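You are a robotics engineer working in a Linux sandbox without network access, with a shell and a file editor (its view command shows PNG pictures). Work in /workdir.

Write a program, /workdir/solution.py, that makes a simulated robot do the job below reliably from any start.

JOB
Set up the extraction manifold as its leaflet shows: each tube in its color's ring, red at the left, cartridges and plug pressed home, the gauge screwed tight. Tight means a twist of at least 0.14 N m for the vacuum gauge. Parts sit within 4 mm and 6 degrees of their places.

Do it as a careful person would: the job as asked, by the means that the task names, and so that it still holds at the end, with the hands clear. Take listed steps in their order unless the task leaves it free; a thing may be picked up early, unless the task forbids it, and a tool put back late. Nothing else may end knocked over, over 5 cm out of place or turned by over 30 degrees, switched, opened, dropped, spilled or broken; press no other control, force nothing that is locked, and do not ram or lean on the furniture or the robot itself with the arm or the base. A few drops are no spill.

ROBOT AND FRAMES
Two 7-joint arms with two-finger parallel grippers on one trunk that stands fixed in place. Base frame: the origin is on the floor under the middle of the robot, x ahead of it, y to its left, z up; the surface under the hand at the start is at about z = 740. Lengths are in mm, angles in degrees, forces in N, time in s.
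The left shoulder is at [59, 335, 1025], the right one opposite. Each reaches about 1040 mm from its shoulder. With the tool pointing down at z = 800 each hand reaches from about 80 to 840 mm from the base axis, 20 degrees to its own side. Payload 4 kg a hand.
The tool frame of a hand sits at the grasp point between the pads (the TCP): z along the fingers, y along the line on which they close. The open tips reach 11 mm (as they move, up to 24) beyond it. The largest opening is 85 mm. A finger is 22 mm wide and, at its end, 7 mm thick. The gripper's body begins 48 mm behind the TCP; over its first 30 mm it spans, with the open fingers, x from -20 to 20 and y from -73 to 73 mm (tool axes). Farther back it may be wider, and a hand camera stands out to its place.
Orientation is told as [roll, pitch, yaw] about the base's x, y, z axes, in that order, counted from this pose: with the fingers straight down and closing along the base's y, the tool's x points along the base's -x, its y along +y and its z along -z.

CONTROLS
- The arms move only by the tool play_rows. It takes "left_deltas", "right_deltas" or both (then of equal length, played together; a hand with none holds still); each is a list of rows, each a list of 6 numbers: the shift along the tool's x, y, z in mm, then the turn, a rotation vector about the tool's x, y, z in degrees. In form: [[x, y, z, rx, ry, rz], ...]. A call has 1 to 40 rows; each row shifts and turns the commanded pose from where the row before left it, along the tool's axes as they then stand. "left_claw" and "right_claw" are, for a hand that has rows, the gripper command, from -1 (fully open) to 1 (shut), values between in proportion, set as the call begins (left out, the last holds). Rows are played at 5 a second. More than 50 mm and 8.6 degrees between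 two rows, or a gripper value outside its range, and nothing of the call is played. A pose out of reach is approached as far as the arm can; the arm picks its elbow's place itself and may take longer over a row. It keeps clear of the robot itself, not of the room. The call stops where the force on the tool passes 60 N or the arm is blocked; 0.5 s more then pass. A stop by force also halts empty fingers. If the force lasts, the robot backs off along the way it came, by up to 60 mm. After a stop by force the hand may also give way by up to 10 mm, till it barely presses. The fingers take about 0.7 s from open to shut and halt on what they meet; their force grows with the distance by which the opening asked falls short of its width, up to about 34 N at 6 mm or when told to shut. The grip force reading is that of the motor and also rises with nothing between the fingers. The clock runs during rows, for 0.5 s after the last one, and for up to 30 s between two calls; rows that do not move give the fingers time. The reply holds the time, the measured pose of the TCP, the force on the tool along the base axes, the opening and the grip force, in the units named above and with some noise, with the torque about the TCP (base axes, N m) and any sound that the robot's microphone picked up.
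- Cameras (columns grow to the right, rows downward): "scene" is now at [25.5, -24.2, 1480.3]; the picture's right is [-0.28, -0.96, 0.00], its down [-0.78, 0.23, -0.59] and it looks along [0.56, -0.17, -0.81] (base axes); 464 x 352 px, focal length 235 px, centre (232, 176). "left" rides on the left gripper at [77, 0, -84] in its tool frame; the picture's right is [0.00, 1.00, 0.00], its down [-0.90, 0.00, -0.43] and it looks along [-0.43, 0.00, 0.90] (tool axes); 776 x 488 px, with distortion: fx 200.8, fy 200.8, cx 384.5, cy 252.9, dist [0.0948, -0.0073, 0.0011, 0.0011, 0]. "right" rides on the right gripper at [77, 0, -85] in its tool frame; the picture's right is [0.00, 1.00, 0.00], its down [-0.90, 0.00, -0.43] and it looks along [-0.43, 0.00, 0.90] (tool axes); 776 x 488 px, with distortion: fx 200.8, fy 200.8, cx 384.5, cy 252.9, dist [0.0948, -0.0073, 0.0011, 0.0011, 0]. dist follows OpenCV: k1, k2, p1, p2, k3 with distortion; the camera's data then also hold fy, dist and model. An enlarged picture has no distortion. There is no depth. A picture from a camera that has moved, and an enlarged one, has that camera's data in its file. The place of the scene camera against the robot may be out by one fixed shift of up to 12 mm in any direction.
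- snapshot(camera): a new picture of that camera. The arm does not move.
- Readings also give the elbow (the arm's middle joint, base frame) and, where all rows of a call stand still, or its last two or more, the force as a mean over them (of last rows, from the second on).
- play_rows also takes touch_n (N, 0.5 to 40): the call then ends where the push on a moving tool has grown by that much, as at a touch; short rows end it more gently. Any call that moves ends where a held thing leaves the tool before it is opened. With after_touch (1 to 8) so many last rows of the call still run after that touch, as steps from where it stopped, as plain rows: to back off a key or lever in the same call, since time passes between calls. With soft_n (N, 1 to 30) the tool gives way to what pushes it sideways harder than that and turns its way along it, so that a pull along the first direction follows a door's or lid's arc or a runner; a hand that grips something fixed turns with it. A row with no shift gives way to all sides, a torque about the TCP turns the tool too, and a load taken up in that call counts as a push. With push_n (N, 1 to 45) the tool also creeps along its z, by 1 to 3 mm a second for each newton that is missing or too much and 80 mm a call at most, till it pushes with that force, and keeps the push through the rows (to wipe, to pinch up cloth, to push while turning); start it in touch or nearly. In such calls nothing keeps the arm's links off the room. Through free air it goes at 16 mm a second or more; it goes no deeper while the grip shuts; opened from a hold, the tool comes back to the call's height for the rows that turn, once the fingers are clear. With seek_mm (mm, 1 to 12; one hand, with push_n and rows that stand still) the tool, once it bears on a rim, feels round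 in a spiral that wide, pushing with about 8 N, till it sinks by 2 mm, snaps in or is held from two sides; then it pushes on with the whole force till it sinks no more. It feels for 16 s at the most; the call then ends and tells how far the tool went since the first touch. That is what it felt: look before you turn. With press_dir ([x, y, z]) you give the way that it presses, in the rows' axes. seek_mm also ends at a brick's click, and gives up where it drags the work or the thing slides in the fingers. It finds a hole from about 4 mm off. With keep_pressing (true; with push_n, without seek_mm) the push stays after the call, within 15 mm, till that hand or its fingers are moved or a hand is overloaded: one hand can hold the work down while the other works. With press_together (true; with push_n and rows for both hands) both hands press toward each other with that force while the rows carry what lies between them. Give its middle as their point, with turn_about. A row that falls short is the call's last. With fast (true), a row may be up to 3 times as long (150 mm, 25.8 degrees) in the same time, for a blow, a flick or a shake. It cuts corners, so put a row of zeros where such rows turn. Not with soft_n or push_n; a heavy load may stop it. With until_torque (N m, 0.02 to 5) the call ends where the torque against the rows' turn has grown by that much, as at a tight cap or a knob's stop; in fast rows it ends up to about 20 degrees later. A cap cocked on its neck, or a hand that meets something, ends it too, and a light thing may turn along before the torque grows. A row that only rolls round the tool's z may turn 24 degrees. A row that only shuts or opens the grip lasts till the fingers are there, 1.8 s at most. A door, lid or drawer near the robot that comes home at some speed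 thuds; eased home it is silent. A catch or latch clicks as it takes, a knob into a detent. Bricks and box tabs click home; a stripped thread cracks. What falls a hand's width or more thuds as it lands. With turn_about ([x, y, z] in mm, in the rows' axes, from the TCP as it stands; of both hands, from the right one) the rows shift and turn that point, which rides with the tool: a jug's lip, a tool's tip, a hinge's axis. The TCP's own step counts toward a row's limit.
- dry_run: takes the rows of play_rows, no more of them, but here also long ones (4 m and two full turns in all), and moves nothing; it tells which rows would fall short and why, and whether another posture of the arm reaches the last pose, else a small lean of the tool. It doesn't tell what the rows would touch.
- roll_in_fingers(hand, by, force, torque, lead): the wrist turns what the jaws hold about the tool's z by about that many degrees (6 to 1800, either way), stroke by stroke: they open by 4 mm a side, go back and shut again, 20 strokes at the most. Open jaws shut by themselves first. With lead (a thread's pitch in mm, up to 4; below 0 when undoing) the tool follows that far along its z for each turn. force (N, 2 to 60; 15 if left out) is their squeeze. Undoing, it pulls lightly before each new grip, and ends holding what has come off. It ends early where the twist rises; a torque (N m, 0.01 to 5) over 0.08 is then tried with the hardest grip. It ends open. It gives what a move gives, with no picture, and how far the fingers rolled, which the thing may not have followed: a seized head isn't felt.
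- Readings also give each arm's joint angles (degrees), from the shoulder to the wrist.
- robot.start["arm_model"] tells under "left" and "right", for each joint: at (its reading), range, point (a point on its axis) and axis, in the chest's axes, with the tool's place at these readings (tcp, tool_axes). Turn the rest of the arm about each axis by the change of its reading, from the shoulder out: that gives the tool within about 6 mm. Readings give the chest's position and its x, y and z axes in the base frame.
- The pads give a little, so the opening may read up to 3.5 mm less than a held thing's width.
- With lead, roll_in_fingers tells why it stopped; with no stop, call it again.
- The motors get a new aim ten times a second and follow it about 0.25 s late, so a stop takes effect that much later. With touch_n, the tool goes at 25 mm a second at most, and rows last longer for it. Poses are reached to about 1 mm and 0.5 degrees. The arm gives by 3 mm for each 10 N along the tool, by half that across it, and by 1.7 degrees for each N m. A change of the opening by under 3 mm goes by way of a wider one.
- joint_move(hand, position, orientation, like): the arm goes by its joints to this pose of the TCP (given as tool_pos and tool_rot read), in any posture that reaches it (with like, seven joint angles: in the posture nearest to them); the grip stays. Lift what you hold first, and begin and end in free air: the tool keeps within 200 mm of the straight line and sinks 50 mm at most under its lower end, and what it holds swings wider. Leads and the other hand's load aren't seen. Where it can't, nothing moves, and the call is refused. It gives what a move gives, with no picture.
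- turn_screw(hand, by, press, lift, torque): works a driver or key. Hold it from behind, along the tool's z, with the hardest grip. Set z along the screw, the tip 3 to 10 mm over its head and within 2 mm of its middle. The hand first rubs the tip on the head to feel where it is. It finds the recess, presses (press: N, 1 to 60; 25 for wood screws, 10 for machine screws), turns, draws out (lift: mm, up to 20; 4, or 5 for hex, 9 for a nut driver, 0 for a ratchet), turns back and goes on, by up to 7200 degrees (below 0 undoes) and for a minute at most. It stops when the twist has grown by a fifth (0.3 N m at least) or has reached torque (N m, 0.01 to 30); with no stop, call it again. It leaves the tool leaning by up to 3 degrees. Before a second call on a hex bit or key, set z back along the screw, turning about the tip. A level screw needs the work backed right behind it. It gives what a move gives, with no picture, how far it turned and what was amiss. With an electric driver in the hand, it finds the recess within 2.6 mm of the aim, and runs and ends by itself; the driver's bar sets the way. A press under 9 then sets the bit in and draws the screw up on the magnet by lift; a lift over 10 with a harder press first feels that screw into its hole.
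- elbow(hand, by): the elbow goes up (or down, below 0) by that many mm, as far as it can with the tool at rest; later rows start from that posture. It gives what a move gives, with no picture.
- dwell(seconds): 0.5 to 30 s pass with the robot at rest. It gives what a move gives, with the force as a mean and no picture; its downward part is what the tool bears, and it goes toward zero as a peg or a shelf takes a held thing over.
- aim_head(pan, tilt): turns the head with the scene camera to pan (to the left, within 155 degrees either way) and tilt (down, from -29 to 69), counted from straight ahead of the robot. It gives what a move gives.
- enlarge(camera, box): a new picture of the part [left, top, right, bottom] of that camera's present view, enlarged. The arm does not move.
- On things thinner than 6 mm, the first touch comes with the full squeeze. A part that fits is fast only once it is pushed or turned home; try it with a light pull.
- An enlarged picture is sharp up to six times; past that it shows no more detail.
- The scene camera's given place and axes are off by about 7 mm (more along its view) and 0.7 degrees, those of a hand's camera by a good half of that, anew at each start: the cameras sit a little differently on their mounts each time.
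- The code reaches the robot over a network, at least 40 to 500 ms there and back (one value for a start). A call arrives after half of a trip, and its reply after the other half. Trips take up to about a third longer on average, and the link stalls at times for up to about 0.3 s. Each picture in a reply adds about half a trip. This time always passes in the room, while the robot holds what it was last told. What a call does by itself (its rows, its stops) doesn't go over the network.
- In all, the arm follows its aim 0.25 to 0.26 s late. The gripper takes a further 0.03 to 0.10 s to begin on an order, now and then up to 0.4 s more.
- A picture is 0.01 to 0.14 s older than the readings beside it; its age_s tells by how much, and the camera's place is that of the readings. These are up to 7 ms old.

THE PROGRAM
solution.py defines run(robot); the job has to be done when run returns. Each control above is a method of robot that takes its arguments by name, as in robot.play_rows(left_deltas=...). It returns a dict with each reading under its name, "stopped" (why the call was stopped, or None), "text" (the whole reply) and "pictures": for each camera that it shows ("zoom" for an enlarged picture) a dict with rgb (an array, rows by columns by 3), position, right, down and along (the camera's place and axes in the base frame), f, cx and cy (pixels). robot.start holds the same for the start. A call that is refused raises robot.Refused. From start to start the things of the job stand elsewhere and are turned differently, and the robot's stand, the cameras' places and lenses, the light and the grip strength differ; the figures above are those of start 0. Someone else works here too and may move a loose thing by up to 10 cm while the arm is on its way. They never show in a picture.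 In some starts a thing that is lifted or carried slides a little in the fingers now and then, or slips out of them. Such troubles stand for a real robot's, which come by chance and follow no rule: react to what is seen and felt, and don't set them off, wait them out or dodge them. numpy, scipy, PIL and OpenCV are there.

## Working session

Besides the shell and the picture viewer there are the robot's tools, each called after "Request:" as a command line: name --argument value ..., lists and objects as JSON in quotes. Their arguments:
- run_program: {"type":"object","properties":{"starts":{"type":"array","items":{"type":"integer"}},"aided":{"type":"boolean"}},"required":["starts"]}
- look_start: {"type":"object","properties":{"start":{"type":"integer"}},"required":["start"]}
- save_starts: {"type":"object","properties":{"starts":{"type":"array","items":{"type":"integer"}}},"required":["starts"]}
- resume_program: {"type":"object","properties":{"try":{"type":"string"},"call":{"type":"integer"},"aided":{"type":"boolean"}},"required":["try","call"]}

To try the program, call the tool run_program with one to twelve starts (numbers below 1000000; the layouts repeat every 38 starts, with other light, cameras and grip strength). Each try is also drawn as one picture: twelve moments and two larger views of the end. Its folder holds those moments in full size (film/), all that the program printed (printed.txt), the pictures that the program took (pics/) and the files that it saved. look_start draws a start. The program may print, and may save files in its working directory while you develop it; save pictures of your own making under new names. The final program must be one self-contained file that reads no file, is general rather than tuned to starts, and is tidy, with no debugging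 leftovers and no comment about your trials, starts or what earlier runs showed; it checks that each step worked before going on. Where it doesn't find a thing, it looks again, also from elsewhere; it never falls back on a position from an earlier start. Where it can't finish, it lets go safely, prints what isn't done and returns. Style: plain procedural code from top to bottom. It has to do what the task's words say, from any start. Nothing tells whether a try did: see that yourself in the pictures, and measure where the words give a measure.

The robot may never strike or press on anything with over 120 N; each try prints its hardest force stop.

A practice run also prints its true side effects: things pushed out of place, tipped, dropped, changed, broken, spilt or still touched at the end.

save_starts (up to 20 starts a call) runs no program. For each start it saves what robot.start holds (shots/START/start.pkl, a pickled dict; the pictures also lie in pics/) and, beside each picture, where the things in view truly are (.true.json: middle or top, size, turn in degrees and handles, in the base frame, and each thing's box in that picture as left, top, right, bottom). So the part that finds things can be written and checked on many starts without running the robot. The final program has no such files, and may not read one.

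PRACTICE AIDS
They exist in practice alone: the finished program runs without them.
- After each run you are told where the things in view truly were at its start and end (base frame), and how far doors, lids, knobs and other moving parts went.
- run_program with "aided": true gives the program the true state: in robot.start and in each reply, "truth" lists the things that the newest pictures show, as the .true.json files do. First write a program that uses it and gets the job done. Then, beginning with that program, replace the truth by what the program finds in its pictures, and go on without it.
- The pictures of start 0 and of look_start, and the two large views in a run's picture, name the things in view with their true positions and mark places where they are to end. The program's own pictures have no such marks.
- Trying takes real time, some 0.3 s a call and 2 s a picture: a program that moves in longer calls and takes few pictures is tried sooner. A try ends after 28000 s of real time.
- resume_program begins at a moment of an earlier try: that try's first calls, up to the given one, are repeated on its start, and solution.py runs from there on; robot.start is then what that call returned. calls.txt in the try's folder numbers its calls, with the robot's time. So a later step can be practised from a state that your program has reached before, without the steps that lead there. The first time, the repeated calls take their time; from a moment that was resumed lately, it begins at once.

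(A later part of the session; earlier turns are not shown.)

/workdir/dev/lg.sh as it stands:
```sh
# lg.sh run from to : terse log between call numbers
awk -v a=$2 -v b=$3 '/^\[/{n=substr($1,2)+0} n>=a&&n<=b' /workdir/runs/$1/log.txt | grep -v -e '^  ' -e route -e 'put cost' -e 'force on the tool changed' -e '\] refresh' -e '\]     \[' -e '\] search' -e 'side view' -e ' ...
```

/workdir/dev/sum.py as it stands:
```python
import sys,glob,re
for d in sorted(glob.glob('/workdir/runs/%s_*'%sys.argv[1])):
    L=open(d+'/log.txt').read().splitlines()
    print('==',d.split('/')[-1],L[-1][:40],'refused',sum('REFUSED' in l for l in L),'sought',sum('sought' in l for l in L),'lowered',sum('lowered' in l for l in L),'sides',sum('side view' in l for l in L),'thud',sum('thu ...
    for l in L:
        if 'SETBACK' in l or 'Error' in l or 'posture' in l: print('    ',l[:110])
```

Request:
run_program --starts '[68,44,55,53,64,38,50,41,45,48,51,67]' --aided true

```text
start 68: the program ran to its end; ended at 1132 s after 460 calls; force stops 0; side effects: none; picture: runs/022_start68/film.png
truly, at the start (base frame, mm): glass manifold tank middle [424.0, -107.0, 788.0], turned -162.0 degrees; tube rack middle [616.0, -309.0, 780.0], turned -78.0 degrees; manifold lid middle [650.0, -70.0, 767.0], turned -91.0 degrees; red collection tube middle [620.0, 175.0, 782.0], turned -83.0 degrees; yellow collection tube middle [533.0, 165.0, 782.0], turned -83.0 degrees; green collection tube middle [664.0, 180.0, 782.0], turned -83.0 degrees; blue collection tube middle [577.0, 170.0, 782.0], turned -83.0 degrees; extraction cartridge middle [393.0, 52.0, 749.0], turned -167.0 degrees; extraction cartridge middle [505.0, 43.0, 749.0], turned 7.0 degrees; extraction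 cartridge middle [628.0, 130.0, 782.0], turned -83.0 degrees; extraction cartridge middle [672.0, 135.0, 782.0], turned -83.0 degrees; vacuum gauge middle [755.0, 220.0, 758.0], turned 17.0 degrees; vent plug middle [692.0, 149.0, 753.0], turned 67.0 degrees; manifold leaflet middle [833.0, -177.0, 873.0], turned -95.0 degrees; parts holder middle [627.0, 152.0, 756.0], turned -83.0 degrees
truly, at the end (base frame, mm): glass manifold tank middle [423.0, -107.0, 788.0], turned -163.0 degrees; tube rack middle [449.0, -99.0, 794.0], turned -163.0 degrees; manifold lid middle [450.0, -99.0, 844.0], turned -162.0 degrees; red collection tube middle [504.0, -82.0, 795.0], turned 40.0 degrees; yellow collection tube middle [466.0, -94.0, 795.0], turned -126.0 degrees; green collection tube middle [430.0, -105.0, 795.0], turned -126.0 degrees; blue collection tube middle [394.0, -117.0, 795.0], turned -95.0 degrees; extraction cartridge middle [432.0, -105.0, 899.0], turned -11.0 degrees; extraction cartridge middle [468.0, -93.0, 899.0], turned 3.0 degrees; extraction cartridge middle [396.0, -117.0, 899.0], turned -96.0 degrees; extraction cartridge middle [504.0, -82.0, 900.0], turned -113.0 degrees; vacuum gauge middle [314.0, -114.0, 800.0], turned 0.0 degrees; vent plug middle [329.0, -164.0, 796.0], turned 122.0 degrees; cover nut middle [575.0, -622.0, 847.0], turned -90.0 degrees; pump head cover middle [575.0, -680.0, 838.0], turned -90.0 degrees; rotor spider middle [569.0, -680.0, 833.0], turned -90.0 degrees
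The manifold is set up; the gauge is tight at 0.20 N m.

start 44: the program ran to its end; ended at 1105 s after 485 calls; force stops 0; side effects: none; picture: runs/022_start44/film.png
truly, at the start (base frame, mm): glass manifold tank middle [575.0, -123.0, 788.0], turned -71.0 degrees; tube rack middle [621.0, -372.0, 780.0], turned 49.0 degrees; manifold lid middle [737.0, -123.0, 767.0], turned -85.0 degrees; red collection tube middle [655.0, 148.0, 782.0], turned -90.0 degrees; yellow collection tube middle [567.0, 148.0, 782.0], turned -90.0 degrees; green collection tube middle [699.0, 148.0, 782.0], turned -90.0 degrees; blue collection tube middle [611.0, 148.0, 782.0], turned -90.0 degrees; extraction cartridge middle [426.0, -1.0, 749.0], turned -83.0 degrees; extraction cartridge middle [633.0, 133.0, 753.0], turned 1.0 degrees; extraction cartridge middle [716.0, 25.0, 749.0], turned -100.0 degrees; extraction cartridge middle [701.0, 102.0, 782.0], turned -90.0 degrees; vacuum gauge middle [748.0, 204.0, 758.0], turned -172.0 degrees; parts holder middle [659.0, 124.0, 756.0], turned -90.0 degrees
truly, at the end (base frame, mm): glass manifold tank middle [574.0, -124.0, 788.0], turned -71.0 degrees; tube rack middle [565.0, -99.0, 794.0], turned -71.0 degrees; manifold lid middle [565.0, -99.0, 844.0], turned -71.0 degrees; red collection tube middle [547.0, -45.0, 795.0], turned -161.0 degrees; yellow collection tube middle [559.0, -82.0, 795.0], turned -116.0 degrees; green collection tube middle [572.0, -117.0, 795.0], turned -101.0 degrees; blue collection tube middle [583.0, -154.0, 795.0], turned -71.0 degrees; extraction cartridge middle [584.0, -153.0, 899.0], turned -179.0 degrees; extraction cartridge middle [559.0, -81.0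, 899.0], turned -177.0 degrees; extraction cartridge middle [571.0, -117.0, 899.0], turned -150.0 degrees; extraction cartridge middle [547.0, -45.0, 899.0], turned -60.0 degrees; vacuum gauge middle [584.0, -233.0, 800.0], turned -116.0 degrees; vent plug middle [633.0, -217.0, 797.0], turned -16.0 degrees; cover nut middle [625.0, -622.0, 847.0], turned -90.0 degrees; pump head cover middle [625.0, -680.0, 838.0], turned -90.0 degrees; rotor spider middle [619.0, -680.0, 833.0], turned -90.0 degrees
Trying again: the cartridge 4 may not sit in its place.
Trying again: the plug does not go in.
Trying again: the gauge has slid in the fingers.
The manifold is set up; the gauge is tight at 0.20 N m.

start 55: the program ran to its end; ended at 1148 s after 525 calls; force stops 0; side effects: none; picture: runs/022_start55/film.png
truly, at the start (base frame, mm): glass manifold tank middle [468.0, -109.0, 788.0], turned -14.0 degrees; tube rack middle [466.0, -305.0, 780.0], turned 2.0 degrees; manifold lid middle [670.0, -114.0, 767.0], turned 92.0 degrees; red collection tube middle [605.0, 98.0, 782.0], turned -90.0 degrees; yellow collection tube middle [517.0, 98.0, 782.0], turned -90.0 degrees; green collection tube middle [649.0, 98.0, 782.0], turned -90.0 degrees; blue collection tube middle [561.0, 98.0, 782.0], turned -90.0 degrees; extraction cartridge middle [399.0, 16.0, 749.0], turned 111.0 degrees; extraction cartridge middle [563.0, 52.0, 782.0], turned -90.0 degrees; extraction cartridge middle [568.0, 0.0, 749.0], turned 152.0 degrees; extraction cartridge middle [656.0, 25.0, 752.0], turned -67.0 degrees; vacuum gauge middle [747.0, 101.0, 760.0], turned 89.0 degrees; vent plug middle [733.0, -1.0, 754.0], turned -67.0 degrees; parts holder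 middle [609.0, 74.0, 756.0], turned -90.0 degrees; manifold leaflet middle [874.0, -120.0, 873.0], turned -90.0 degrees
truly, at the end (base frame, mm): glass manifold tank middle [468.0, -109.0, 788.0], turned -14.0 degrees; tube rack middle [442.0, -102.0, 794.0], turned -15.0 degrees; manifold lid middle [442.0, -103.0, 844.0], turned 166.0 degrees; red collection tube middle [387.0, -87.0, 795.0], turned -105.0 degrees; yellow collection tube middle [424.0, -98.0, 795.0], turned -60.0 degrees; green collection tube middle [461.0, -107.0, 795.0], turned -150.0 degrees; blue collection tube middle [497.0, -117.0, 795.0], turned -30.0 degrees; extraction cartridge middle [386.0, -89.0, 899.0], turned 0.0 degrees; extraction cartridge middle [423.0, -98.0, 899.0], turned -85.0 degrees; extraction cartridge middle [497.0, -117.0, 899.0], turned -74.0 degrees; extraction cartridge middle [460.0, -108.0, 899.0], turned 11.0 degrees; vacuum gauge middle [565.0, -161.0, 800.0], turned -122.0 degrees; vent plug middle [578.0, -110.0, 796.0], turned -142.0 degrees; cover nut middle [575.0, -672.0, 847.0], turned -90.0 degrees; pump head cover middle [575.0, -730.0, 838.0], turned -90.0 degrees; blue t-shirt middle [468.0, 608.0, 784.0], its own corners (two of the hem, then the upper outer ends) [[562.0, 616.0, 744.0], [457.0, 588.0, 742.0], [548.0, 736.0, 752.0], [537.0, 548.0, 741.0]], the middle of its top edge [357.0, 640.0, 744.0], 12% lying open
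Trying again: the lid is not where it was.
Trying again: the cartridge 2 has slid in the fingers.
Trying again: the gauge has moved.
The manifold is set up; the gauge is tight at 0.22 N m.

start 53: the program ran to its end; ended at 494 s after 177 calls; force stops 0; side effects: none; picture: runs/022_start53/film.png
truly, at the start (base frame, mm): glass manifold tank middle [571.0, -68.0, 788.0], turned -87.0 degrees; tube rack middle [611.0, -336.0, 780.0], turned -11.0 degrees; manifold lid middle [722.0, -12.0, 767.0], turned 87.0 degrees; red collection tube middle [655.0, 198.0, 782.0], turned -90.0 degrees; yellow collection tube middle [567.0, 198.0, 782.0], turned -90.0 degrees; green collection tube middle [699.0, 198.0, 782.0], turned -90.0 degrees; blue collection tube middle [611.0, 198.0, 782.0], turned -90.0 degrees; extraction cartridge middle [406.0, 103.0, 749.0], turned -27.0 degrees; extraction cartridge middle [613.0, 152.0, 782.0], turned -90.0 degrees; extraction cartridge middle [657.0, 152.0, 782.0], turned -90.0 degrees; extraction cartridge middle [707.0, 101.0, 768.0], turned -24.0 degrees; vacuum gauge middle [751.0, 244.0, 758.0], turned -76.0 degrees; vent plug middle [754.0, 122.0, 754.0], turned -78.0 degrees; parts holder middle [659.0, 174.0, 756.0], turned -90.0 degrees
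truly, at the end (base frame, mm): glass manifold tank middle [571.0, -68.0, 788.0], turned -87.0 degrees; tube rack middle [569.0, -43.0, 794.0], turned -88.0 degrees; manifold lid middle [722.0, -12.0, 767.0], turned 87.0 degrees; red collection tube middle [567.0, 13.0, 795.0], turned -88.0 degrees; yellow collection tube middle [568.0, -24.0, 795.0], turned -148.0 degrees; green collection tube middle [570.0, -63.0, 795.0], turned -58.0 degrees; blue collection tube middle [571.0, -101.0, 795.0], turned -72.0 degrees; extraction cartridge middle [406.0, 103.0, 749.0], turned -27.0 degrees; extraction cartridge middle [613.0, 152.0, 782.0], turned -90.0 degrees; extraction cartridge middle [657.0, 152.0, 782.0], turned -90.0 degrees; extraction cartridge middle [404.0, 485.0, 749.0], turned 27.0 degrees; vacuum gauge middle [751.0, 244.0, 758.0], turned -76.0 degrees; vent plug middle [754.0, 122.0, 754.0], turned -78.0 degrees; cover nut middle [625.0, -572.0, 847.0], turned -90.0 degrees; pump head cover middle [625.0, -630.0, 838.0], turned -90.0 degrees; rotor spider middle [619.0, -630.0, 833.0], turned -90.0 degrees
Trying again: something is in the way of the cartridge 4.
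Trying again: there is no room to put the cartridge 4 down.
Trying again: there is no room to put the cartridge 4 down.
Trying again: there is no room to put the cartridge 4 down.
Trying again: there is no room to put the cartridge 4 down.
Trying again: there is no room to put the cartridge 4 down.
Trying again: there is no room to put the cartridge 4 down.
Trying again: there is no room to put the cartridge 4 down.
Trying again: there is no room to put the cartridge 4 down.
Trying again: there is no room to put the cartridge 4 down.
Not done: the lid in its place, the cartridge 1 in its place, the cartridge 2 in its place, the cartridge 3 in its place, the cartridge 4 in its place, the plug in its place, the gauge in its place, the gauge screwed tight.

start 64: the program ran to its end; ended at 1055 s after 466 calls; force stops 0; side effects: none; picture: runs/022_start64/film.png
truly, at the start (base frame, mm): glass manifold tank middle [425.0, -149.0, 788.0], turned 15.0 degrees; tube rack middle [607.0, -361.0, 780.0], turned 82.0 degrees; manifold lid middle [691.0, -97.0, 767.0], turned -97.0 degrees; red collection tube middle [605.0, 148.0, 782.0], turned -90.0 degrees; yellow collection tube middle [517.0, 148.0, 782.0], turned -90.0 degrees; green collection tube middle [649.0, 148.0, 782.0], turned -90.0 degrees; blue collection tube middle [561.0, 148.0, 782.0], turned -90.0 degrees; extraction cartridge middle [425.0, 123.0, 749.0], turned 80.0 degrees; extraction cartridge middle [563.0, 102.0, 782.0], turned -90.0 degrees; extraction cartridge middle [478.0, 3.0, 749.0], turned -110.0 degrees; extraction cartridge middle [651.0, 102.0, 782.0], turned -90.0 degrees; vacuum gauge middle [713.0, 235.0, 758.0], turned -2.0 degrees; vent plug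 middle [665.0, 56.0, 754.0], turned 70.0 degrees; parts holder middle [609.0, 124.0, 756.0], turned -90.0 degrees
truly, at the end (base frame, mm): glass manifold tank middle [425.0, -149.0, 788.0], turned 15.0 degrees; tube rack middle [397.0, -158.0, 794.0], turned 15.0 degrees; manifold lid middle [398.0, -157.0, 844.0], turned -164.0 degrees; red collection tube middle [342.0, -173.0, 795.0], turned 105.0 degrees; yellow collection tube middle [379.0, -163.0, 795.0], turned -120.0 degrees; green collection tube middle [416.0, -153.0, 795.0], turned -27.0 degrees; blue collection tube middle [453.0, -143.0, 795.0], turned -1.0 degrees; extraction cartridge middle [453.0, -142.0, 899.0], turned -149.0 degrees; extraction cartridge middle [416.0, -152.0, 899.0], turned -64.0 degrees; extraction cartridge middle [380.0, -162.0, 899.0], turned -162.0 degrees; extraction cartridge middle [343.0, -172.0, 899.0], turned -11.0 degrees; vacuum gauge middle [535.0, -146.0, 800.0], turned 170.0 degrees; cover nut middle [575.0, -622.0, 847.0], turned -90.0 degrees; pump head cover middle [575.0, -680.0, 838.0], turned -90.0 degrees; rotor spider middle [569.0, -680.0, 833.0], turned -90.0 degrees; cover nut middle [575.0, -738.0, 847.0], turned -90.0 degrees
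Trying again: the cartridge 2 has slipped out of the fingers.
Trying again: the arm was held up on its way.
Trying again: the gauge has slid in the fingers.
The manifold is set up; the gauge is tight at 0.19 N m.

start 38: the program ran to its end; ended at 1946 s after 771 calls; force stops 0; side effects: none; picture: runs/022_start38/film.png
truly, at the start (base frame, mm): glass manifold tank middle [553.0, -139.0, 788.0], turned -84.0 degrees; tube rack middle [501.0, -419.0, 780.0], turned -116.0 degrees; manifold lid middle [685.0, -145.0, 767.0], turned -85.0 degrees; red collection tube middle [613.0, 111.0, 782.0], turned -95.0 degrees; yellow collection tube middle [525.0, 119.0, 782.0], turned -95.0 degrees; green collection tube middle [656.0, 107.0, 782.0], turned -95.0 degrees; blue collection tube middle [569.0, 115.0, 782.0], turned -95.0 degrees; extraction cartridge middle [379.0, -71.0, 749.0], turned -80.0 degrees; extraction cartridge middle [567.0, 68.0, 782.0], turned -95.0 degrees; extraction cartridge middle [611.0, 65.0, 782.0], turned -95.0 degrees; extraction cartridge middle [701.0, -8.0, 749.0], turned 111.0 degrees; vacuum gauge middle [706.0, 103.0, 770.0], turned -95.0 degrees; manifold leaflet middle [856.0, -156.0, 873.0], turned -88.0 degrees; parts holder middle [614.0, 87.0, 756.0], turned -95.0 degrees
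truly, at the end (base frame, mm): glass manifold tank middle [553.0, -139.0, 788.0], turned -84.0 degrees; tube rack middle [549.0, -114.0, 794.0], turned -84.0 degrees; manifold lid middle [555.0, 4.0, 836.0], turned -97.0 degrees; red collection tube middle [542.0, -58.0, 795.0], turned -74.0 degrees; yellow collection tube middle [546.0, -96.0, 795.0], turned -134.0 degrees; green collection tube middle [551.0, -133.0, 795.0], turned -133.0 degrees; blue collection tube middle [555.0, -172.0, 795.0], turned -89.0 degrees; extraction cartridge middle [560.0, 77.0, 860.0], turned 8.0 degrees; extraction cartridge middle [545.0, -13.0, 913.0], turned -149.0 degrees; extraction cartridge middle [553.0, 52.0, 873.0], turned -136.0 degrees; extraction cartridge middle [549.0, 19.0, 893.0], turned 72.0 degrees; vacuum gauge middle [539.0, -248.0, 800.0], turned -8.0 degrees; vent plug middle [687.0, 151.0, 748.0], turned 152.0 degrees; pump head cover middle [575.0, -730.0, 838.0], turned -90.0 degrees; blue t-shirt middle [468.0, 608.0, 784.0], its own corners (two of the hem, then the upper outer ends) [[562.0, 616.0, 744.0], [457.0, 588.0, 742.0], [548.0, 736.0, 752.0], [537.0, 548.0, 741.0]], the middle of its top edge [357.0, 640.0, 744.0], 12% lying open; rotor spider middle [569.0, -730.0, 833.0], turned -90.0 degrees
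Trying again: the red tube is not where it was.
Trying again: the fingers did not get hold of the red tube.
Trying again: no grip reaches the red tube.
Trying again: no grip reaches the red tube.
Trying again: the red tube is not where it was.
Trying again: the rack is not where it was.
Trying again: the rack is not in sight.
Trying again: the rack is not in sight.
Not done: the rack in its place, the red tube in its place, the yellow tube in its place, the green tube in its place, the blue tube in its place, the lid in its place, the cartridge 1 in its place, the cartridge 2 in its place, the cartridge 3 in its place, the cartridge 4 in its place, the plug in its place.

start 50: the program ran to its end; ended at 708 s after 271 calls; force stops 0; side effects: none; picture: runs/022_start50/film.png
truly, at the start (base frame, mm): glass manifold tank middle [502.0, -195.0, 788.0], turned 133.0 degrees; tube rack middle [716.0, -192.0, 780.0], turned -70.0 degrees; manifold lid middle [674.0, 273.0, 767.0], turned 5.0 degrees; red collection tube middle [655.0, 148.0, 782.0], turned -90.0 degrees; yellow collection tube middle [567.0, 148.0, 782.0], turned -90.0 degrees; green collection tube middle [699.0, 148.0, 782.0], turned -90.0 degrees; blue collection tube middle [611.0, 148.0, 782.0], turned -90.0 degrees; extraction cartridge middle [549.0, 62.0, 749.0], turned 100.0 degrees; extraction cartridge middle [613.0, 101.0, 782.0], turned -90.0 degrees; extraction cartridge middle [610.0, -36.0, 749.0], turned 96.0 degrees; extraction cartridge middle [701.0, 102.0, 782.0], turned -90.0 degrees; vacuum gauge middle [823.0, 189.0, 758.0], turned 166.0 degrees; vent plug middle [786.0, 113.0, 754.0], turned 176.0 degrees; parts holder middle [659.0, 124.0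, 756.0], turned -90.0 degrees; cover nut middle [625.0, -622.0, 847.0], turned -90.0 degrees
truly, at the end (base frame, mm): glass manifold tank middle [502.0, -195.0, 788.0], turned 133.0 degrees; tube rack middle [521.0, -218.0, 794.0], turned 134.0 degrees; manifold lid middle [520.0, -214.0, 844.0], turned -47.0 degrees; red collection tube middle [560.0, -260.0, 795.0], turned -136.0 degrees; yellow collection tube middle [533.0, -232.0, 795.0], turned 178.0 degrees; green collection tube middle [507.0, -205.0, 795.0], turned -92.0 degrees; blue collection tube middle [482.0, -176.0, 795.0], turned -48.0 degrees; extraction cartridge middle [384.0, -232.0, 749.0], turned -53.0 degrees; extraction cartridge middle [559.0, -254.0, 900.0], turned -93.0 degrees; extraction cartridge middle [533.0, -228.0, 899.0], turned -16.0 degrees; extraction cartridge middle [481.0, -173.0, 899.0], turned -122.0 degrees; vacuum gauge middle [823.0, 189.0, 758.0], turned 166.0 degrees; vent plug middle [786.0, 113.0, 754.0], turned 176.0 degrees; cover nut middle [625.0, -622.0, 847.0], turned -90.0 degrees; parts holder middle [659.0, 124.0, 756.0], turned -90.0 degrees; manifold leaflet middle [894.0, -130.0, 873.0], turned -88.0 degrees
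Trying again: the cartridge 3 has slid in the fingers.
Trying again: the cartridge 3 does not go in.
Trying again: the cartridge 1 has slid in the fingers.
Trying again: there is no room to put the cartridge 1 down.
Trying again: there is no room to put the cartridge 1 down.
Trying again: there is no room to put the cartridge 1 down.
Trying again: there is no room to put the cartridge 1 down.
Trying again: there is no room to put the cartridge 1 down.
Trying again: there is no room to put the cartridge 1 down.
Trying again: there is no room to put the cartridge 1 down.
Trying again: there is no room to put the cartridge 1 down.
Trying again: there is no room to put the cartridge 1 down.
Not done: the cartridge 1 in its place, the plug in its place, the gauge in its place, the gauge screwed tight.

start 41: the program ran to its end; ended at 959 s after 444 calls; force stops 0; side effects: none; picture: runs/022_start41/film.png
truly, at the start (base frame, mm): glass manifold tank middle [558.0, -125.0, 788.0], turned 78.0 degrees; tube rack middle [623.0, -392.0, 780.0], turned -168.0 degrees; manifold lid middle [694.0, -159.0, 767.0], turned 87.0 degrees; red collection tube middle [655.0, 148.0, 782.0], turned -90.0 degrees; yellow collection tube middle [567.0, 148.0, 782.0], turned -90.0 degrees; green collection tube middle [699.0, 148.0, 782.0], turned -90.0 degrees; blue collection tube middle [611.0, 148.0, 782.0], turned -90.0 degrees; extraction cartridge middle [424.0, 30.0, 749.0], turned -134.0 degrees; extraction cartridge middle [613.0, 101.0, 782.0], turned -90.0 degrees; extraction cartridge middle [679.0, 45.0, 751.0], turned -171.0 degrees; extraction cartridge middle [701.0, 102.0, 782.0], turned -90.0 degrees; vacuum gauge middle [817.0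, 163.0, 758.0], turned -164.0 degrees; vent plug middle [720.0, 65.0, 754.0], turned 38.0 degrees; parts holder middle [659.0, 124.0, 756.0], turned -90.0 degrees; manifold leaflet middle [896.0, -88.0, 873.0], turned -90.0 degrees
truly, at the end (base frame, mm): glass manifold tank middle [558.0, -125.0, 788.0], turned 78.0 degrees; tube rack middle [555.0, -153.0, 794.0], turned 78.0 degrees; manifold lid middle [552.0, -152.0, 844.0], turned 78.0 degrees; red collection tube middle [543.0, -209.0, 795.0], turned 169.0 degrees; yellow collection tube middle [550.0, -172.0, 795.0], turned -158.0 degrees; green collection tube middle [558.0, -135.0, 795.0], turned -71.0 degrees; blue collection tube middle [566.0, -97.0, 795.0], turned -102.0 degrees; extraction cartridge middle [540.0, -208.0, 899.0], turned -169.0 degrees; extraction cartridge middle [548.0, -170.0, 899.0], turned -92.0 degrees; extraction cartridge middle [556.0, -133.0, 899.0], turned 93.0 degrees; extraction cartridge middle [563.0, -96.0, 899.0], turned -66.0 degrees; vacuum gauge middle [606.0, -26.0, 800.0], turned 132.0 degrees; vent plug middle [555.0, -15.0, 796.0], turned 11.0 degrees; cover nut middle [625.0, -622.0, 847.0], turned -90.0 degrees; pump head cover middle [625.0, -680.0, 838.0], turned -90.0 degrees; rotor spider middle [619.0, -680.0, 833.0], turned -90.0 degrees
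Trying again: the rack has slid in the fingers.
Trying again: the plug does not go in.
The manifold is set up; the gauge is tight at 0.20 N m.

start 45: the program ran to its end; ended at 1062 s after 428 calls; force stops 0; side effects: none; picture: runs/022_start45/film.png
truly, at the start (base frame, mm): glass manifold tank middle [493.0, -244.0, 788.0], turned 114.0 degrees; tube rack middle [666.0, -502.0, 780.0], turned -17.0 degrees; manifold lid middle [697.0, -302.0, 767.0], turned -75.0 degrees; red collection tube middle [643.0, 46.0, 782.0], turned -92.0 degrees; yellow collection tube middle [555.0, 48.0, 782.0], turned -92.0 degrees; green collection tube middle [687.0, 45.0, 782.0], turned -92.0 degrees; blue collection tube middle [599.0, 47.0, 782.0], turned -92.0 degrees; extraction cartridge middle [385.0, -35.0, 749.0], turned -139.0 degrees; extraction cartridge middle [600.0, 0.0, 782.0], turned -92.0 degrees; extraction cartridge middle [644.0, 0.0, 782.0], turned -92.0 degrees; extraction cartridge middle [688.0, -2.0, 782.0], turned -92.0 degrees; vacuum gauge middle [737.0, 43.0, 770.0], turned -92.0 degrees; vent plug middle [755.0, 1.0, 759.0], turned -79.0 degrees; parts holder middle [647.0, 22.0, 756.0], turned -92.0 degrees
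truly, at the end (base frame, mm): glass manifold tank middle [492.0, -243.0, 788.0], turned 114.0 degrees; tube rack middle [502.0, -267.0, 794.0], turned 113.0 degrees; manifold lid middle [502.0, -268.0, 844.0], turned -66.0 degrees; red collection tube middle [525.0, -320.0, 795.0], turned -128.0 degrees; yellow collection tube middle [509.0, -284.0, 795.0], turned -114.0 degrees; green collection tube middle [495.0, -249.0, 795.0], turned -23.0 degrees; blue collection tube middle [480.0, -215.0, 795.0], turned -68.0 degrees; extraction cartridge middle [510.0, -285.0, 899.0], turned 148.0 degrees; extraction cartridge middle [525.0, -320.0, 899.0], turned -140.0 degrees; extraction cartridge middle [494.0, -251.0, 899.0], turned -140.0 degrees; extraction cartridge middle [479.0, -216.0, 899.0], turned -140.0 degrees; vacuum gauge middle [472.0, -135.0, 800.0], turned 172.0 degrees; vent plug middle [425.0, -156.0, 796.0], turned 95.0 degrees; blue t-shirt middle [518.0, 558.0, 784.0], its own corners (two of the hem, then the upper outer ends) [[612.0, 566.0, 744.0], [507.0, 538.0, 742.0], [598.0, 686.0, 752.0], [587.0, 498.0, 741.0]], the middle of its top edge [407.0, 590.0, 744.0], 12% lying open; cover nut middle [625.0, -722.0, 847.0], turned -90.0 degrees; pump head cover middle [625.0, -780.0, 838.0], turned -90.0 degrees
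The manifold is set up; the gauge is tight at 0.21 N m.

start 48: the program ran to its end; ended at 1149 s after 454 calls; force stops 0; side effects: none; picture: runs/022_start48/film.png
truly, at the start (base frame, mm): glass manifold tank middle [478.0, -106.0, 788.0], turned 161.0 degrees; tube rack middle [725.0, -388.0, 780.0], turned -123.0 degrees; manifold lid middle [711.0, -120.0, 767.0], turned 95.0 degrees; red collection tube middle [657.0, 178.0, 782.0], turned -81.0 degrees; yellow collection tube middle [570.0, 165.0, 782.0], turned -81.0 degrees; green collection tube middle [701.0, 185.0, 782.0], turned -81.0 degrees; blue collection tube middle [614.0, 171.0, 782.0], turned -81.0 degrees; extraction cartridge middle [468.0, 101.0, 749.0], turned -134.0 degrees; extraction cartridge middle [623.0, 126.0, 782.0], turned -81.0 degrees; extraction cartridge middle [667.0, 133.0, 782.0], turned -81.0 degrees; extraction cartridge middle [687.0, 45.0, 749.0], turned -66.0 degrees; vacuum gauge middle [763.0, 171.0, 763.0], turned -70.0 degrees; vent plug middle [787.0, -12.0, 754.0], turned -112.0 degrees; parts holder middle [665.0, 155.0, 756.0], turned -81.0 degrees
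truly, at the end (base frame, mm): glass manifold tank middle [477.0, -106.0, 788.0], turned 161.0 degrees; tube rack middle [501.0, -115.0, 794.0], turned 161.0 degrees; manifold lid middle [503.0, -115.0, 844.0], turned 161.0 degrees; red collection tube middle [556.0, -134.0, 795.0], turned -116.0 degrees; yellow collection tube middle [520.0, -121.0, 795.0], turned -140.0 degrees; green collection tube middle [484.0, -110.0, 795.0], turned -57.0 degrees; blue collection tube middle [448.0, -97.0, 795.0], turned -10.0 degrees; extraction cartridge middle [485.0, -109.0, 899.0], turned -156.0 degrees; extraction cartridge middle [557.0, -133.0, 899.0], turned -73.0 degrees; extraction cartridge middle [449.0, -96.0, 899.0], turned -49.0 degrees; extraction cartridge middle [521.0, -121.0, 899.0], turned 164.0 degrees; vacuum gauge middle [385.0, -46.0, 800.0], turned 22.0 degrees; vent plug middle [368.0, -95.0, 796.0], turned -177.0 degrees; cover nut middle [625.0, -622.0, 847.0], turned -90.0 degrees; pump head cover middle [625.0, -680.0, 838.0], turned -90.0 degrees; rotor spider middle [619.0, -680.0, 833.0], turned -90.0 degrees
Trying again: the rack has slipped out of the fingers.
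Trying again: the arm was held up on its way.
The manifold is set up; the gauge is tight at 0.20 N m.

start 51: the program ran to its end; ended at 973 s after 461 calls; force stops 0; side effects: none; picture: runs/022_start51/film.png
truly, at the start (base frame, mm): glass manifold tank middle [414.0, -160.0, 788.0], turned 11.0 degrees; tube rack middle [500.0, -289.0, 780.0], turned 3.0 degrees; manifold lid middle [666.0, -134.0, 767.0], turned -92.0 degrees; red collection tube middle [582.0, 129.0, 782.0], turned -87.0 degrees; yellow collection tube middle [494.0, 124.0, 782.0], turned -87.0 degrees; green collection tube middle [626.0, 131.0, 782.0], turned -87.0 degrees; blue collection tube middle [538.0, 126.0, 782.0], turned -87.0 degrees; extraction cartridge middle [515.0, -29.0, 749.0], turned 11.0 degrees; extraction cartridge middle [542.0, 80.0, 782.0], turned -87.0 degrees; extraction cartridge middle [580.0, 58.0, 752.0], turned 112.0 degrees; extraction cartridge middle [691.0, -7.0, 749.0], turned -163.0 degrees; vacuum gauge middle [709.0, 132.0, 758.0], turned 7.0 degrees; parts holder middle [587.0, 105.0, 756.0], turned -87.0 degrees; blue t-shirt middle [468.0, 608.0, 784.0], its own corners (two of the hem, then the upper outer ends) [[562.0, 616.0, 744.0], [457.0, 588.0, 742.0], [548.0, 736.0, 752.0], [537.0, 548.0, 741.0]], the middle of its top edge [357.0, 640.0, 744.0], 12% lying open
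truly, at the end (base frame, mm): glass manifold tank middle [414.0, -160.0, 788.0], turned 11.0 degrees; tube rack middle [386.0, -166.0, 794.0], turned 10.0 degrees; manifold lid middle [389.0, -165.0, 844.0], turned 11.0 degrees; red collection tube middle [330.0, -177.0, 795.0], turned 104.0 degrees; yellow collection tube middle [368.0, -170.0, 795.0], turned -31.0 degrees; green collection tube middle [405.0, -162.0, 795.0], turned -31.0 degrees; blue collection tube middle [442.0, -156.0, 795.0], turned -1.0 degrees; extraction cartridge middle [370.0, -168.0, 899.0], turned -17.0 degrees; extraction cartridge middle [445.0, -154.0, 899.0], turned -74.0 degrees; extraction cartridge middle [407.0, -161.0, 899.0], turned -120.0 degrees; extraction cartridge middle [333.0, -175.0, 899.0], turned -6.0 degrees; vacuum gauge middle [524.0, -166.0, 800.0], turned -109.0 degrees; vent plug middle [515.0, -115.0, 796.0], turned -29.0 degrees; cover nut middle [575.0, -672.0, 847.0], turned -90.0 degrees; pump head cover middle [575.0, -730.0, 838.0], turned -90.0 degrees; blue t-shirt middle [468.0, 608.0, 784.0], its own corners (two of the hem, then the upper outer ends) [[562.0, 616.0, 744.0], [457.0, 588.0, 742.0], [548.0, 736.0, 752.0], [537.0, 548.0, 741.0]], the middle of its top edge [357.0, 640.0, 744.0], 12% lying open
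Trying again: the rack does not go in.
Trying again: the cartridge 1 does not go in.
Trying again: the cartridge 1 may not sit in its place.
The manifold is set up; the gauge is tight at 0.19 N m.

start 67: the program ran to its end; ended at 992 s after 437 calls; force stops 0; side effects: none; picture: runs/022_start67/film.png
truly, at the start (base frame, mm): glass manifold tank middle [485.0, -195.0, 788.0], turned 160.0 degrees; tube rack middle [532.0, -470.0, 780.0], turned -148.0 degrees; manifold lid middle [706.0, -227.0, 767.0], turned 94.0 degrees; red collection tube middle [646.0, 96.0, 782.0], turned -92.0 degrees; yellow collection tube middle [558.0, 99.0, 782.0], turned -92.0 degrees; green collection tube middle [690.0, 94.0, 782.0], turned -92.0 degrees; blue collection tube middle [602.0, 97.0, 782.0], turned -92.0 degrees; extraction cartridge middle [491.0, -56.0, 749.0], turned -177.0 degrees; extraction cartridge middle [603.0, 51.0, 782.0], turned -92.0 degrees; extraction cartridge middle [598.0, -32.0, 749.0], turned 142.0 degrees; extraction cartridge middle [707.0, 29.0, 753.0], turned -25.0 degrees; vacuum gauge middle [782.0, 118.0, 760.0], turned -48.0 degrees; vent plug middle [771.0, 15.0, 754.0], turned -83.0 degrees; parts holder middle [650.0, 72.0, 756.0], turned -92.0 degrees
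truly, at the end (base frame, mm): glass manifold tank middle [485.0, -194.0, 788.0], turned 160.0 degrees; tube rack middle [510.0, -205.0, 794.0], turned 160.0 degrees; manifold lid middle [511.0, -203.0, 844.0], turned 160.0 degrees; red collection tube middle [564.0, -224.0, 795.0], turned -112.0 degrees; yellow collection tube middle [529.0, -212.0, 795.0], turned -67.0 degrees; green collection tube middle [493.0, -199.0, 795.0], turned -52.0 degrees; blue collection tube middle [457.0, -185.0, 795.0], turned -38.0 degrees; extraction cartridge middle [457.0, -184.0, 899.0], turned 177.0 degrees; extraction cartridge middle [565.0, -223.0, 899.0], turned -128.0 degrees; extraction cartridge middle [493.0, -197.0, 899.0], turned -173.0 degrees; extraction cartridge middle [529.0, -210.0, 899.0], turned -125.0 degrees; vacuum gauge middle [393.0, -133.0, 800.0], turned -47.0 degrees; vent plug middle [375.0, -182.0, 796.0], turned 122.0 degrees; cover nut middle [625.0, -672.0, 847.0], turned -90.0 degrees; blue t-shirt middle [518.0, 608.0, 784.0], its own corners (two of the hem, then the upper outer ends) [[612.0, 616.0, 744.0], [507.0, 588.0, 742.0], [598.0, 736.0, 752.0], [587.0, 548.0, 741.0]], the middle of its top edge [407.0, 640.0, 744.0], 12% lying open; pump head cover middle [625.0, -730.0, 838.0], turned -90.0 degrees
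Trying again: the cartridge 3 has slid in the fingers.
Trying again: the cartridge 3 has slid in the fingers.
The manifold is set up; the gauge is tight at 0.21 N m.
```

```bash
cd /workdir; python dev/sum.py 022 | grep -v 'no room' | cut -c1-120
```

```text
== 022_start38 [769 1946] END cpu 219 1 0.2020959723272 refused 2 sought 0 lowered 15 sides 16 thud 1
     [470 1050] SETBACK the red tube is not where it was
     [518 1195] SETBACK the fingers did not get hold of the red tube
     [555 1291] SETBACK no grip reaches the red tube
     [594 1418] SETBACK no grip reaches the red tube
     [661 1639] SETBACK the red tube is not where it was
     [717 1794] SETBACK the rack is not where it was
     [736 1848] SETBACK the rack is not in sight
     [753 1902] SETBACK the rack is not in sight
== 022_start41 [444 959] END cpu 51 12 0.20326341848191 refused 0 sought 0 lowered 13 sides 14 thud 0
     [33 95] SETBACK the rack has slid in the fingers
     [284 651] SETBACK the plug does not go in
== 022_start44 [484 1105] END cpu 54 12 0.2013462814128 refused 1 sought 0 lowered 13 sides 14 thud 0
     [251 600] SETBACK the cartridge 4 may not sit in its place
     [292 713] SETBACK the plug does not go in
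     [328 788] SETBACK the gauge has slid in the fingers
== 022_start45 [428 1062] END cpu 58 12 0.2104982942889 refused 0 sought 0 lowered 12 sides 12 thud 0
== 022_start48 [454 1149] END cpu 47 12 0.1978232545181 refused 0 sought 0 lowered 12 sides 12 thud 0
     [28 91] SETBACK the rack has slipped out of the fingers
     [29 92] posture [-17.2  50.4 -16.9  43.3  12.8  87.5  62.6] [-55.5  24.2 -66.2  82.9  22.9  74.7 140.4]
     [29 92] SETBACK the arm was held up on its way
== 022_start50 [269 708] END cpu 57 9 None refused 2 sought 1 lowered 11 sides 12 thud 1
     [197 488] SETBACK the cartridge 3 has slid in the fingers
     [207 518] SETBACK the cartridge 3 does not go in
     [265 688] SETBACK the cartridge 1 has slid in the fingers
== 022_start51 [459 973] END cpu 54 12 0.19106315205027 refused 2 sought 2 lowered 15 sides 14 thud 0
     [39 96] SETBACK the rack does not go in
     [263 576] SETBACK the cartridge 1 does not go in
     [278 614] SETBACK the cartridge 1 may not sit in its place
== 022_start53 [177 494] END cpu 35 5 None refused 0 sought 0 lowered 6 sides 6 thud 0
     [154 417] SETBACK something is in the way of the cartridge 4
== 022_start55 [524 1148] END cpu 73 12 0.2196158907777 refused 1 sought 0 lowered 13 sides 14 thud 0
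     [158 370] SETBACK the lid is not where it was
     [213 485] SETBACK the cartridge 2 has slid in the fingers
     [355 812] SETBACK the gauge has moved
== 022_start64 [466 1055] END cpu 67 12 0.1949197944432 refused 0 sought 0 lowered 13 sides 14 thud 0
     [188 438] SETBACK the cartridge 2 has slipped out of the fingers
     [189 439] SETBACK the arm was held up on its way
     [347 813] SETBACK the gauge has slid in the fingers
== 022_start67 [437 992] END cpu 57 12 0.20710983120207 refused 0 sought 0 lowered 12 sides 14 thud 0
     [222 512] SETBACK the cartridge 3 has slid in the fingers
     [227 522] SETBACK the cartridge 3 has slid in the fingers
== 022_start68 [460 1132] END cpu 64 12 0.1975053073148 refused 0 sought 0 lowered 13 sides 13 thud 0
```

```bash
cd /workdir; ls; wc -l src/*.py; ls runs | tail -20
```

```text
data
dev
pics
runs
shots
solution.py
src
src_018
src_020
src_old
start0
truth.txt
  101 src/10_head.py
  245 src/20_models.py
  435 src/30_vision.py
   81 src/40_arm.py
  264 src/50_plan.py
  182 src/60_move.py
  395 src/70_job.py
 1703 total
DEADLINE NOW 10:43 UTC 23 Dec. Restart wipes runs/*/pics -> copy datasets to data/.
Commanded pose persists between calls (track it; stiction +-0.8 mm). Vertical tool reach: ~700 mm horizontal from shoulder (57,+-334) -> tilted grips needed. joint_move may be Refused.
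Exp (dev/xlib.py, x1, x2; start 7): rack by post (tip 22 below post top) works, 1.1 N, seats at z=14. tube bottom seats z=18. lid origin seats z=77 (1.9 N), port top 131.
cartridge: flange grip works, first contact 2 mm in port, 'heard: snap' at ~10 N, seated bottom z=120.5; flange slides at ~17 N with 20 N grip.
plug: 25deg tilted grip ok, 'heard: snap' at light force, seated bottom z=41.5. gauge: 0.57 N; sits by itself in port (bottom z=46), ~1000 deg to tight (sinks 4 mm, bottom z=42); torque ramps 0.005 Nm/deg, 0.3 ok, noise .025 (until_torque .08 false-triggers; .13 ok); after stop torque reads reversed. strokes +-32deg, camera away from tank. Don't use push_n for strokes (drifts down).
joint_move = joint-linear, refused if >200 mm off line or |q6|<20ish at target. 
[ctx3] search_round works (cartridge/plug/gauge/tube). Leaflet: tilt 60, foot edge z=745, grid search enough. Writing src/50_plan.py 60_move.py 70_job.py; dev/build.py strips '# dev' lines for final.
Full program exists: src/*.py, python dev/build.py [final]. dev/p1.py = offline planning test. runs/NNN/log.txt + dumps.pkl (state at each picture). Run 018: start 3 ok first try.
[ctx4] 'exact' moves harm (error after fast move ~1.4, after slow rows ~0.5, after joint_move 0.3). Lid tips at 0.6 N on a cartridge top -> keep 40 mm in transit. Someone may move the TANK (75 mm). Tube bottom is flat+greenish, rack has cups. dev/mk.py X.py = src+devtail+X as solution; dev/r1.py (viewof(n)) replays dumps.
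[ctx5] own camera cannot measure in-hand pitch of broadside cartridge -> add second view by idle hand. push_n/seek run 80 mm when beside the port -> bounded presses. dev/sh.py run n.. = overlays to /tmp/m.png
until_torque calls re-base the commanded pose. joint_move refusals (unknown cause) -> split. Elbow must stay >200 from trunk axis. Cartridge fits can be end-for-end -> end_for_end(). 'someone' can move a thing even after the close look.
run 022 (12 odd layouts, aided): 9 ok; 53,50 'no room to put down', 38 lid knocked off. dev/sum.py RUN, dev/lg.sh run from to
019_start22
020_start1
020_start22
020_start27
021_start17
021_start22
021_start6
021_start8
022_start38
022_start41
022_start44
022_start45
022_start48
022_start50
022_start51
022_start53
022_start55
022_start64
022_start67
022_start68
```

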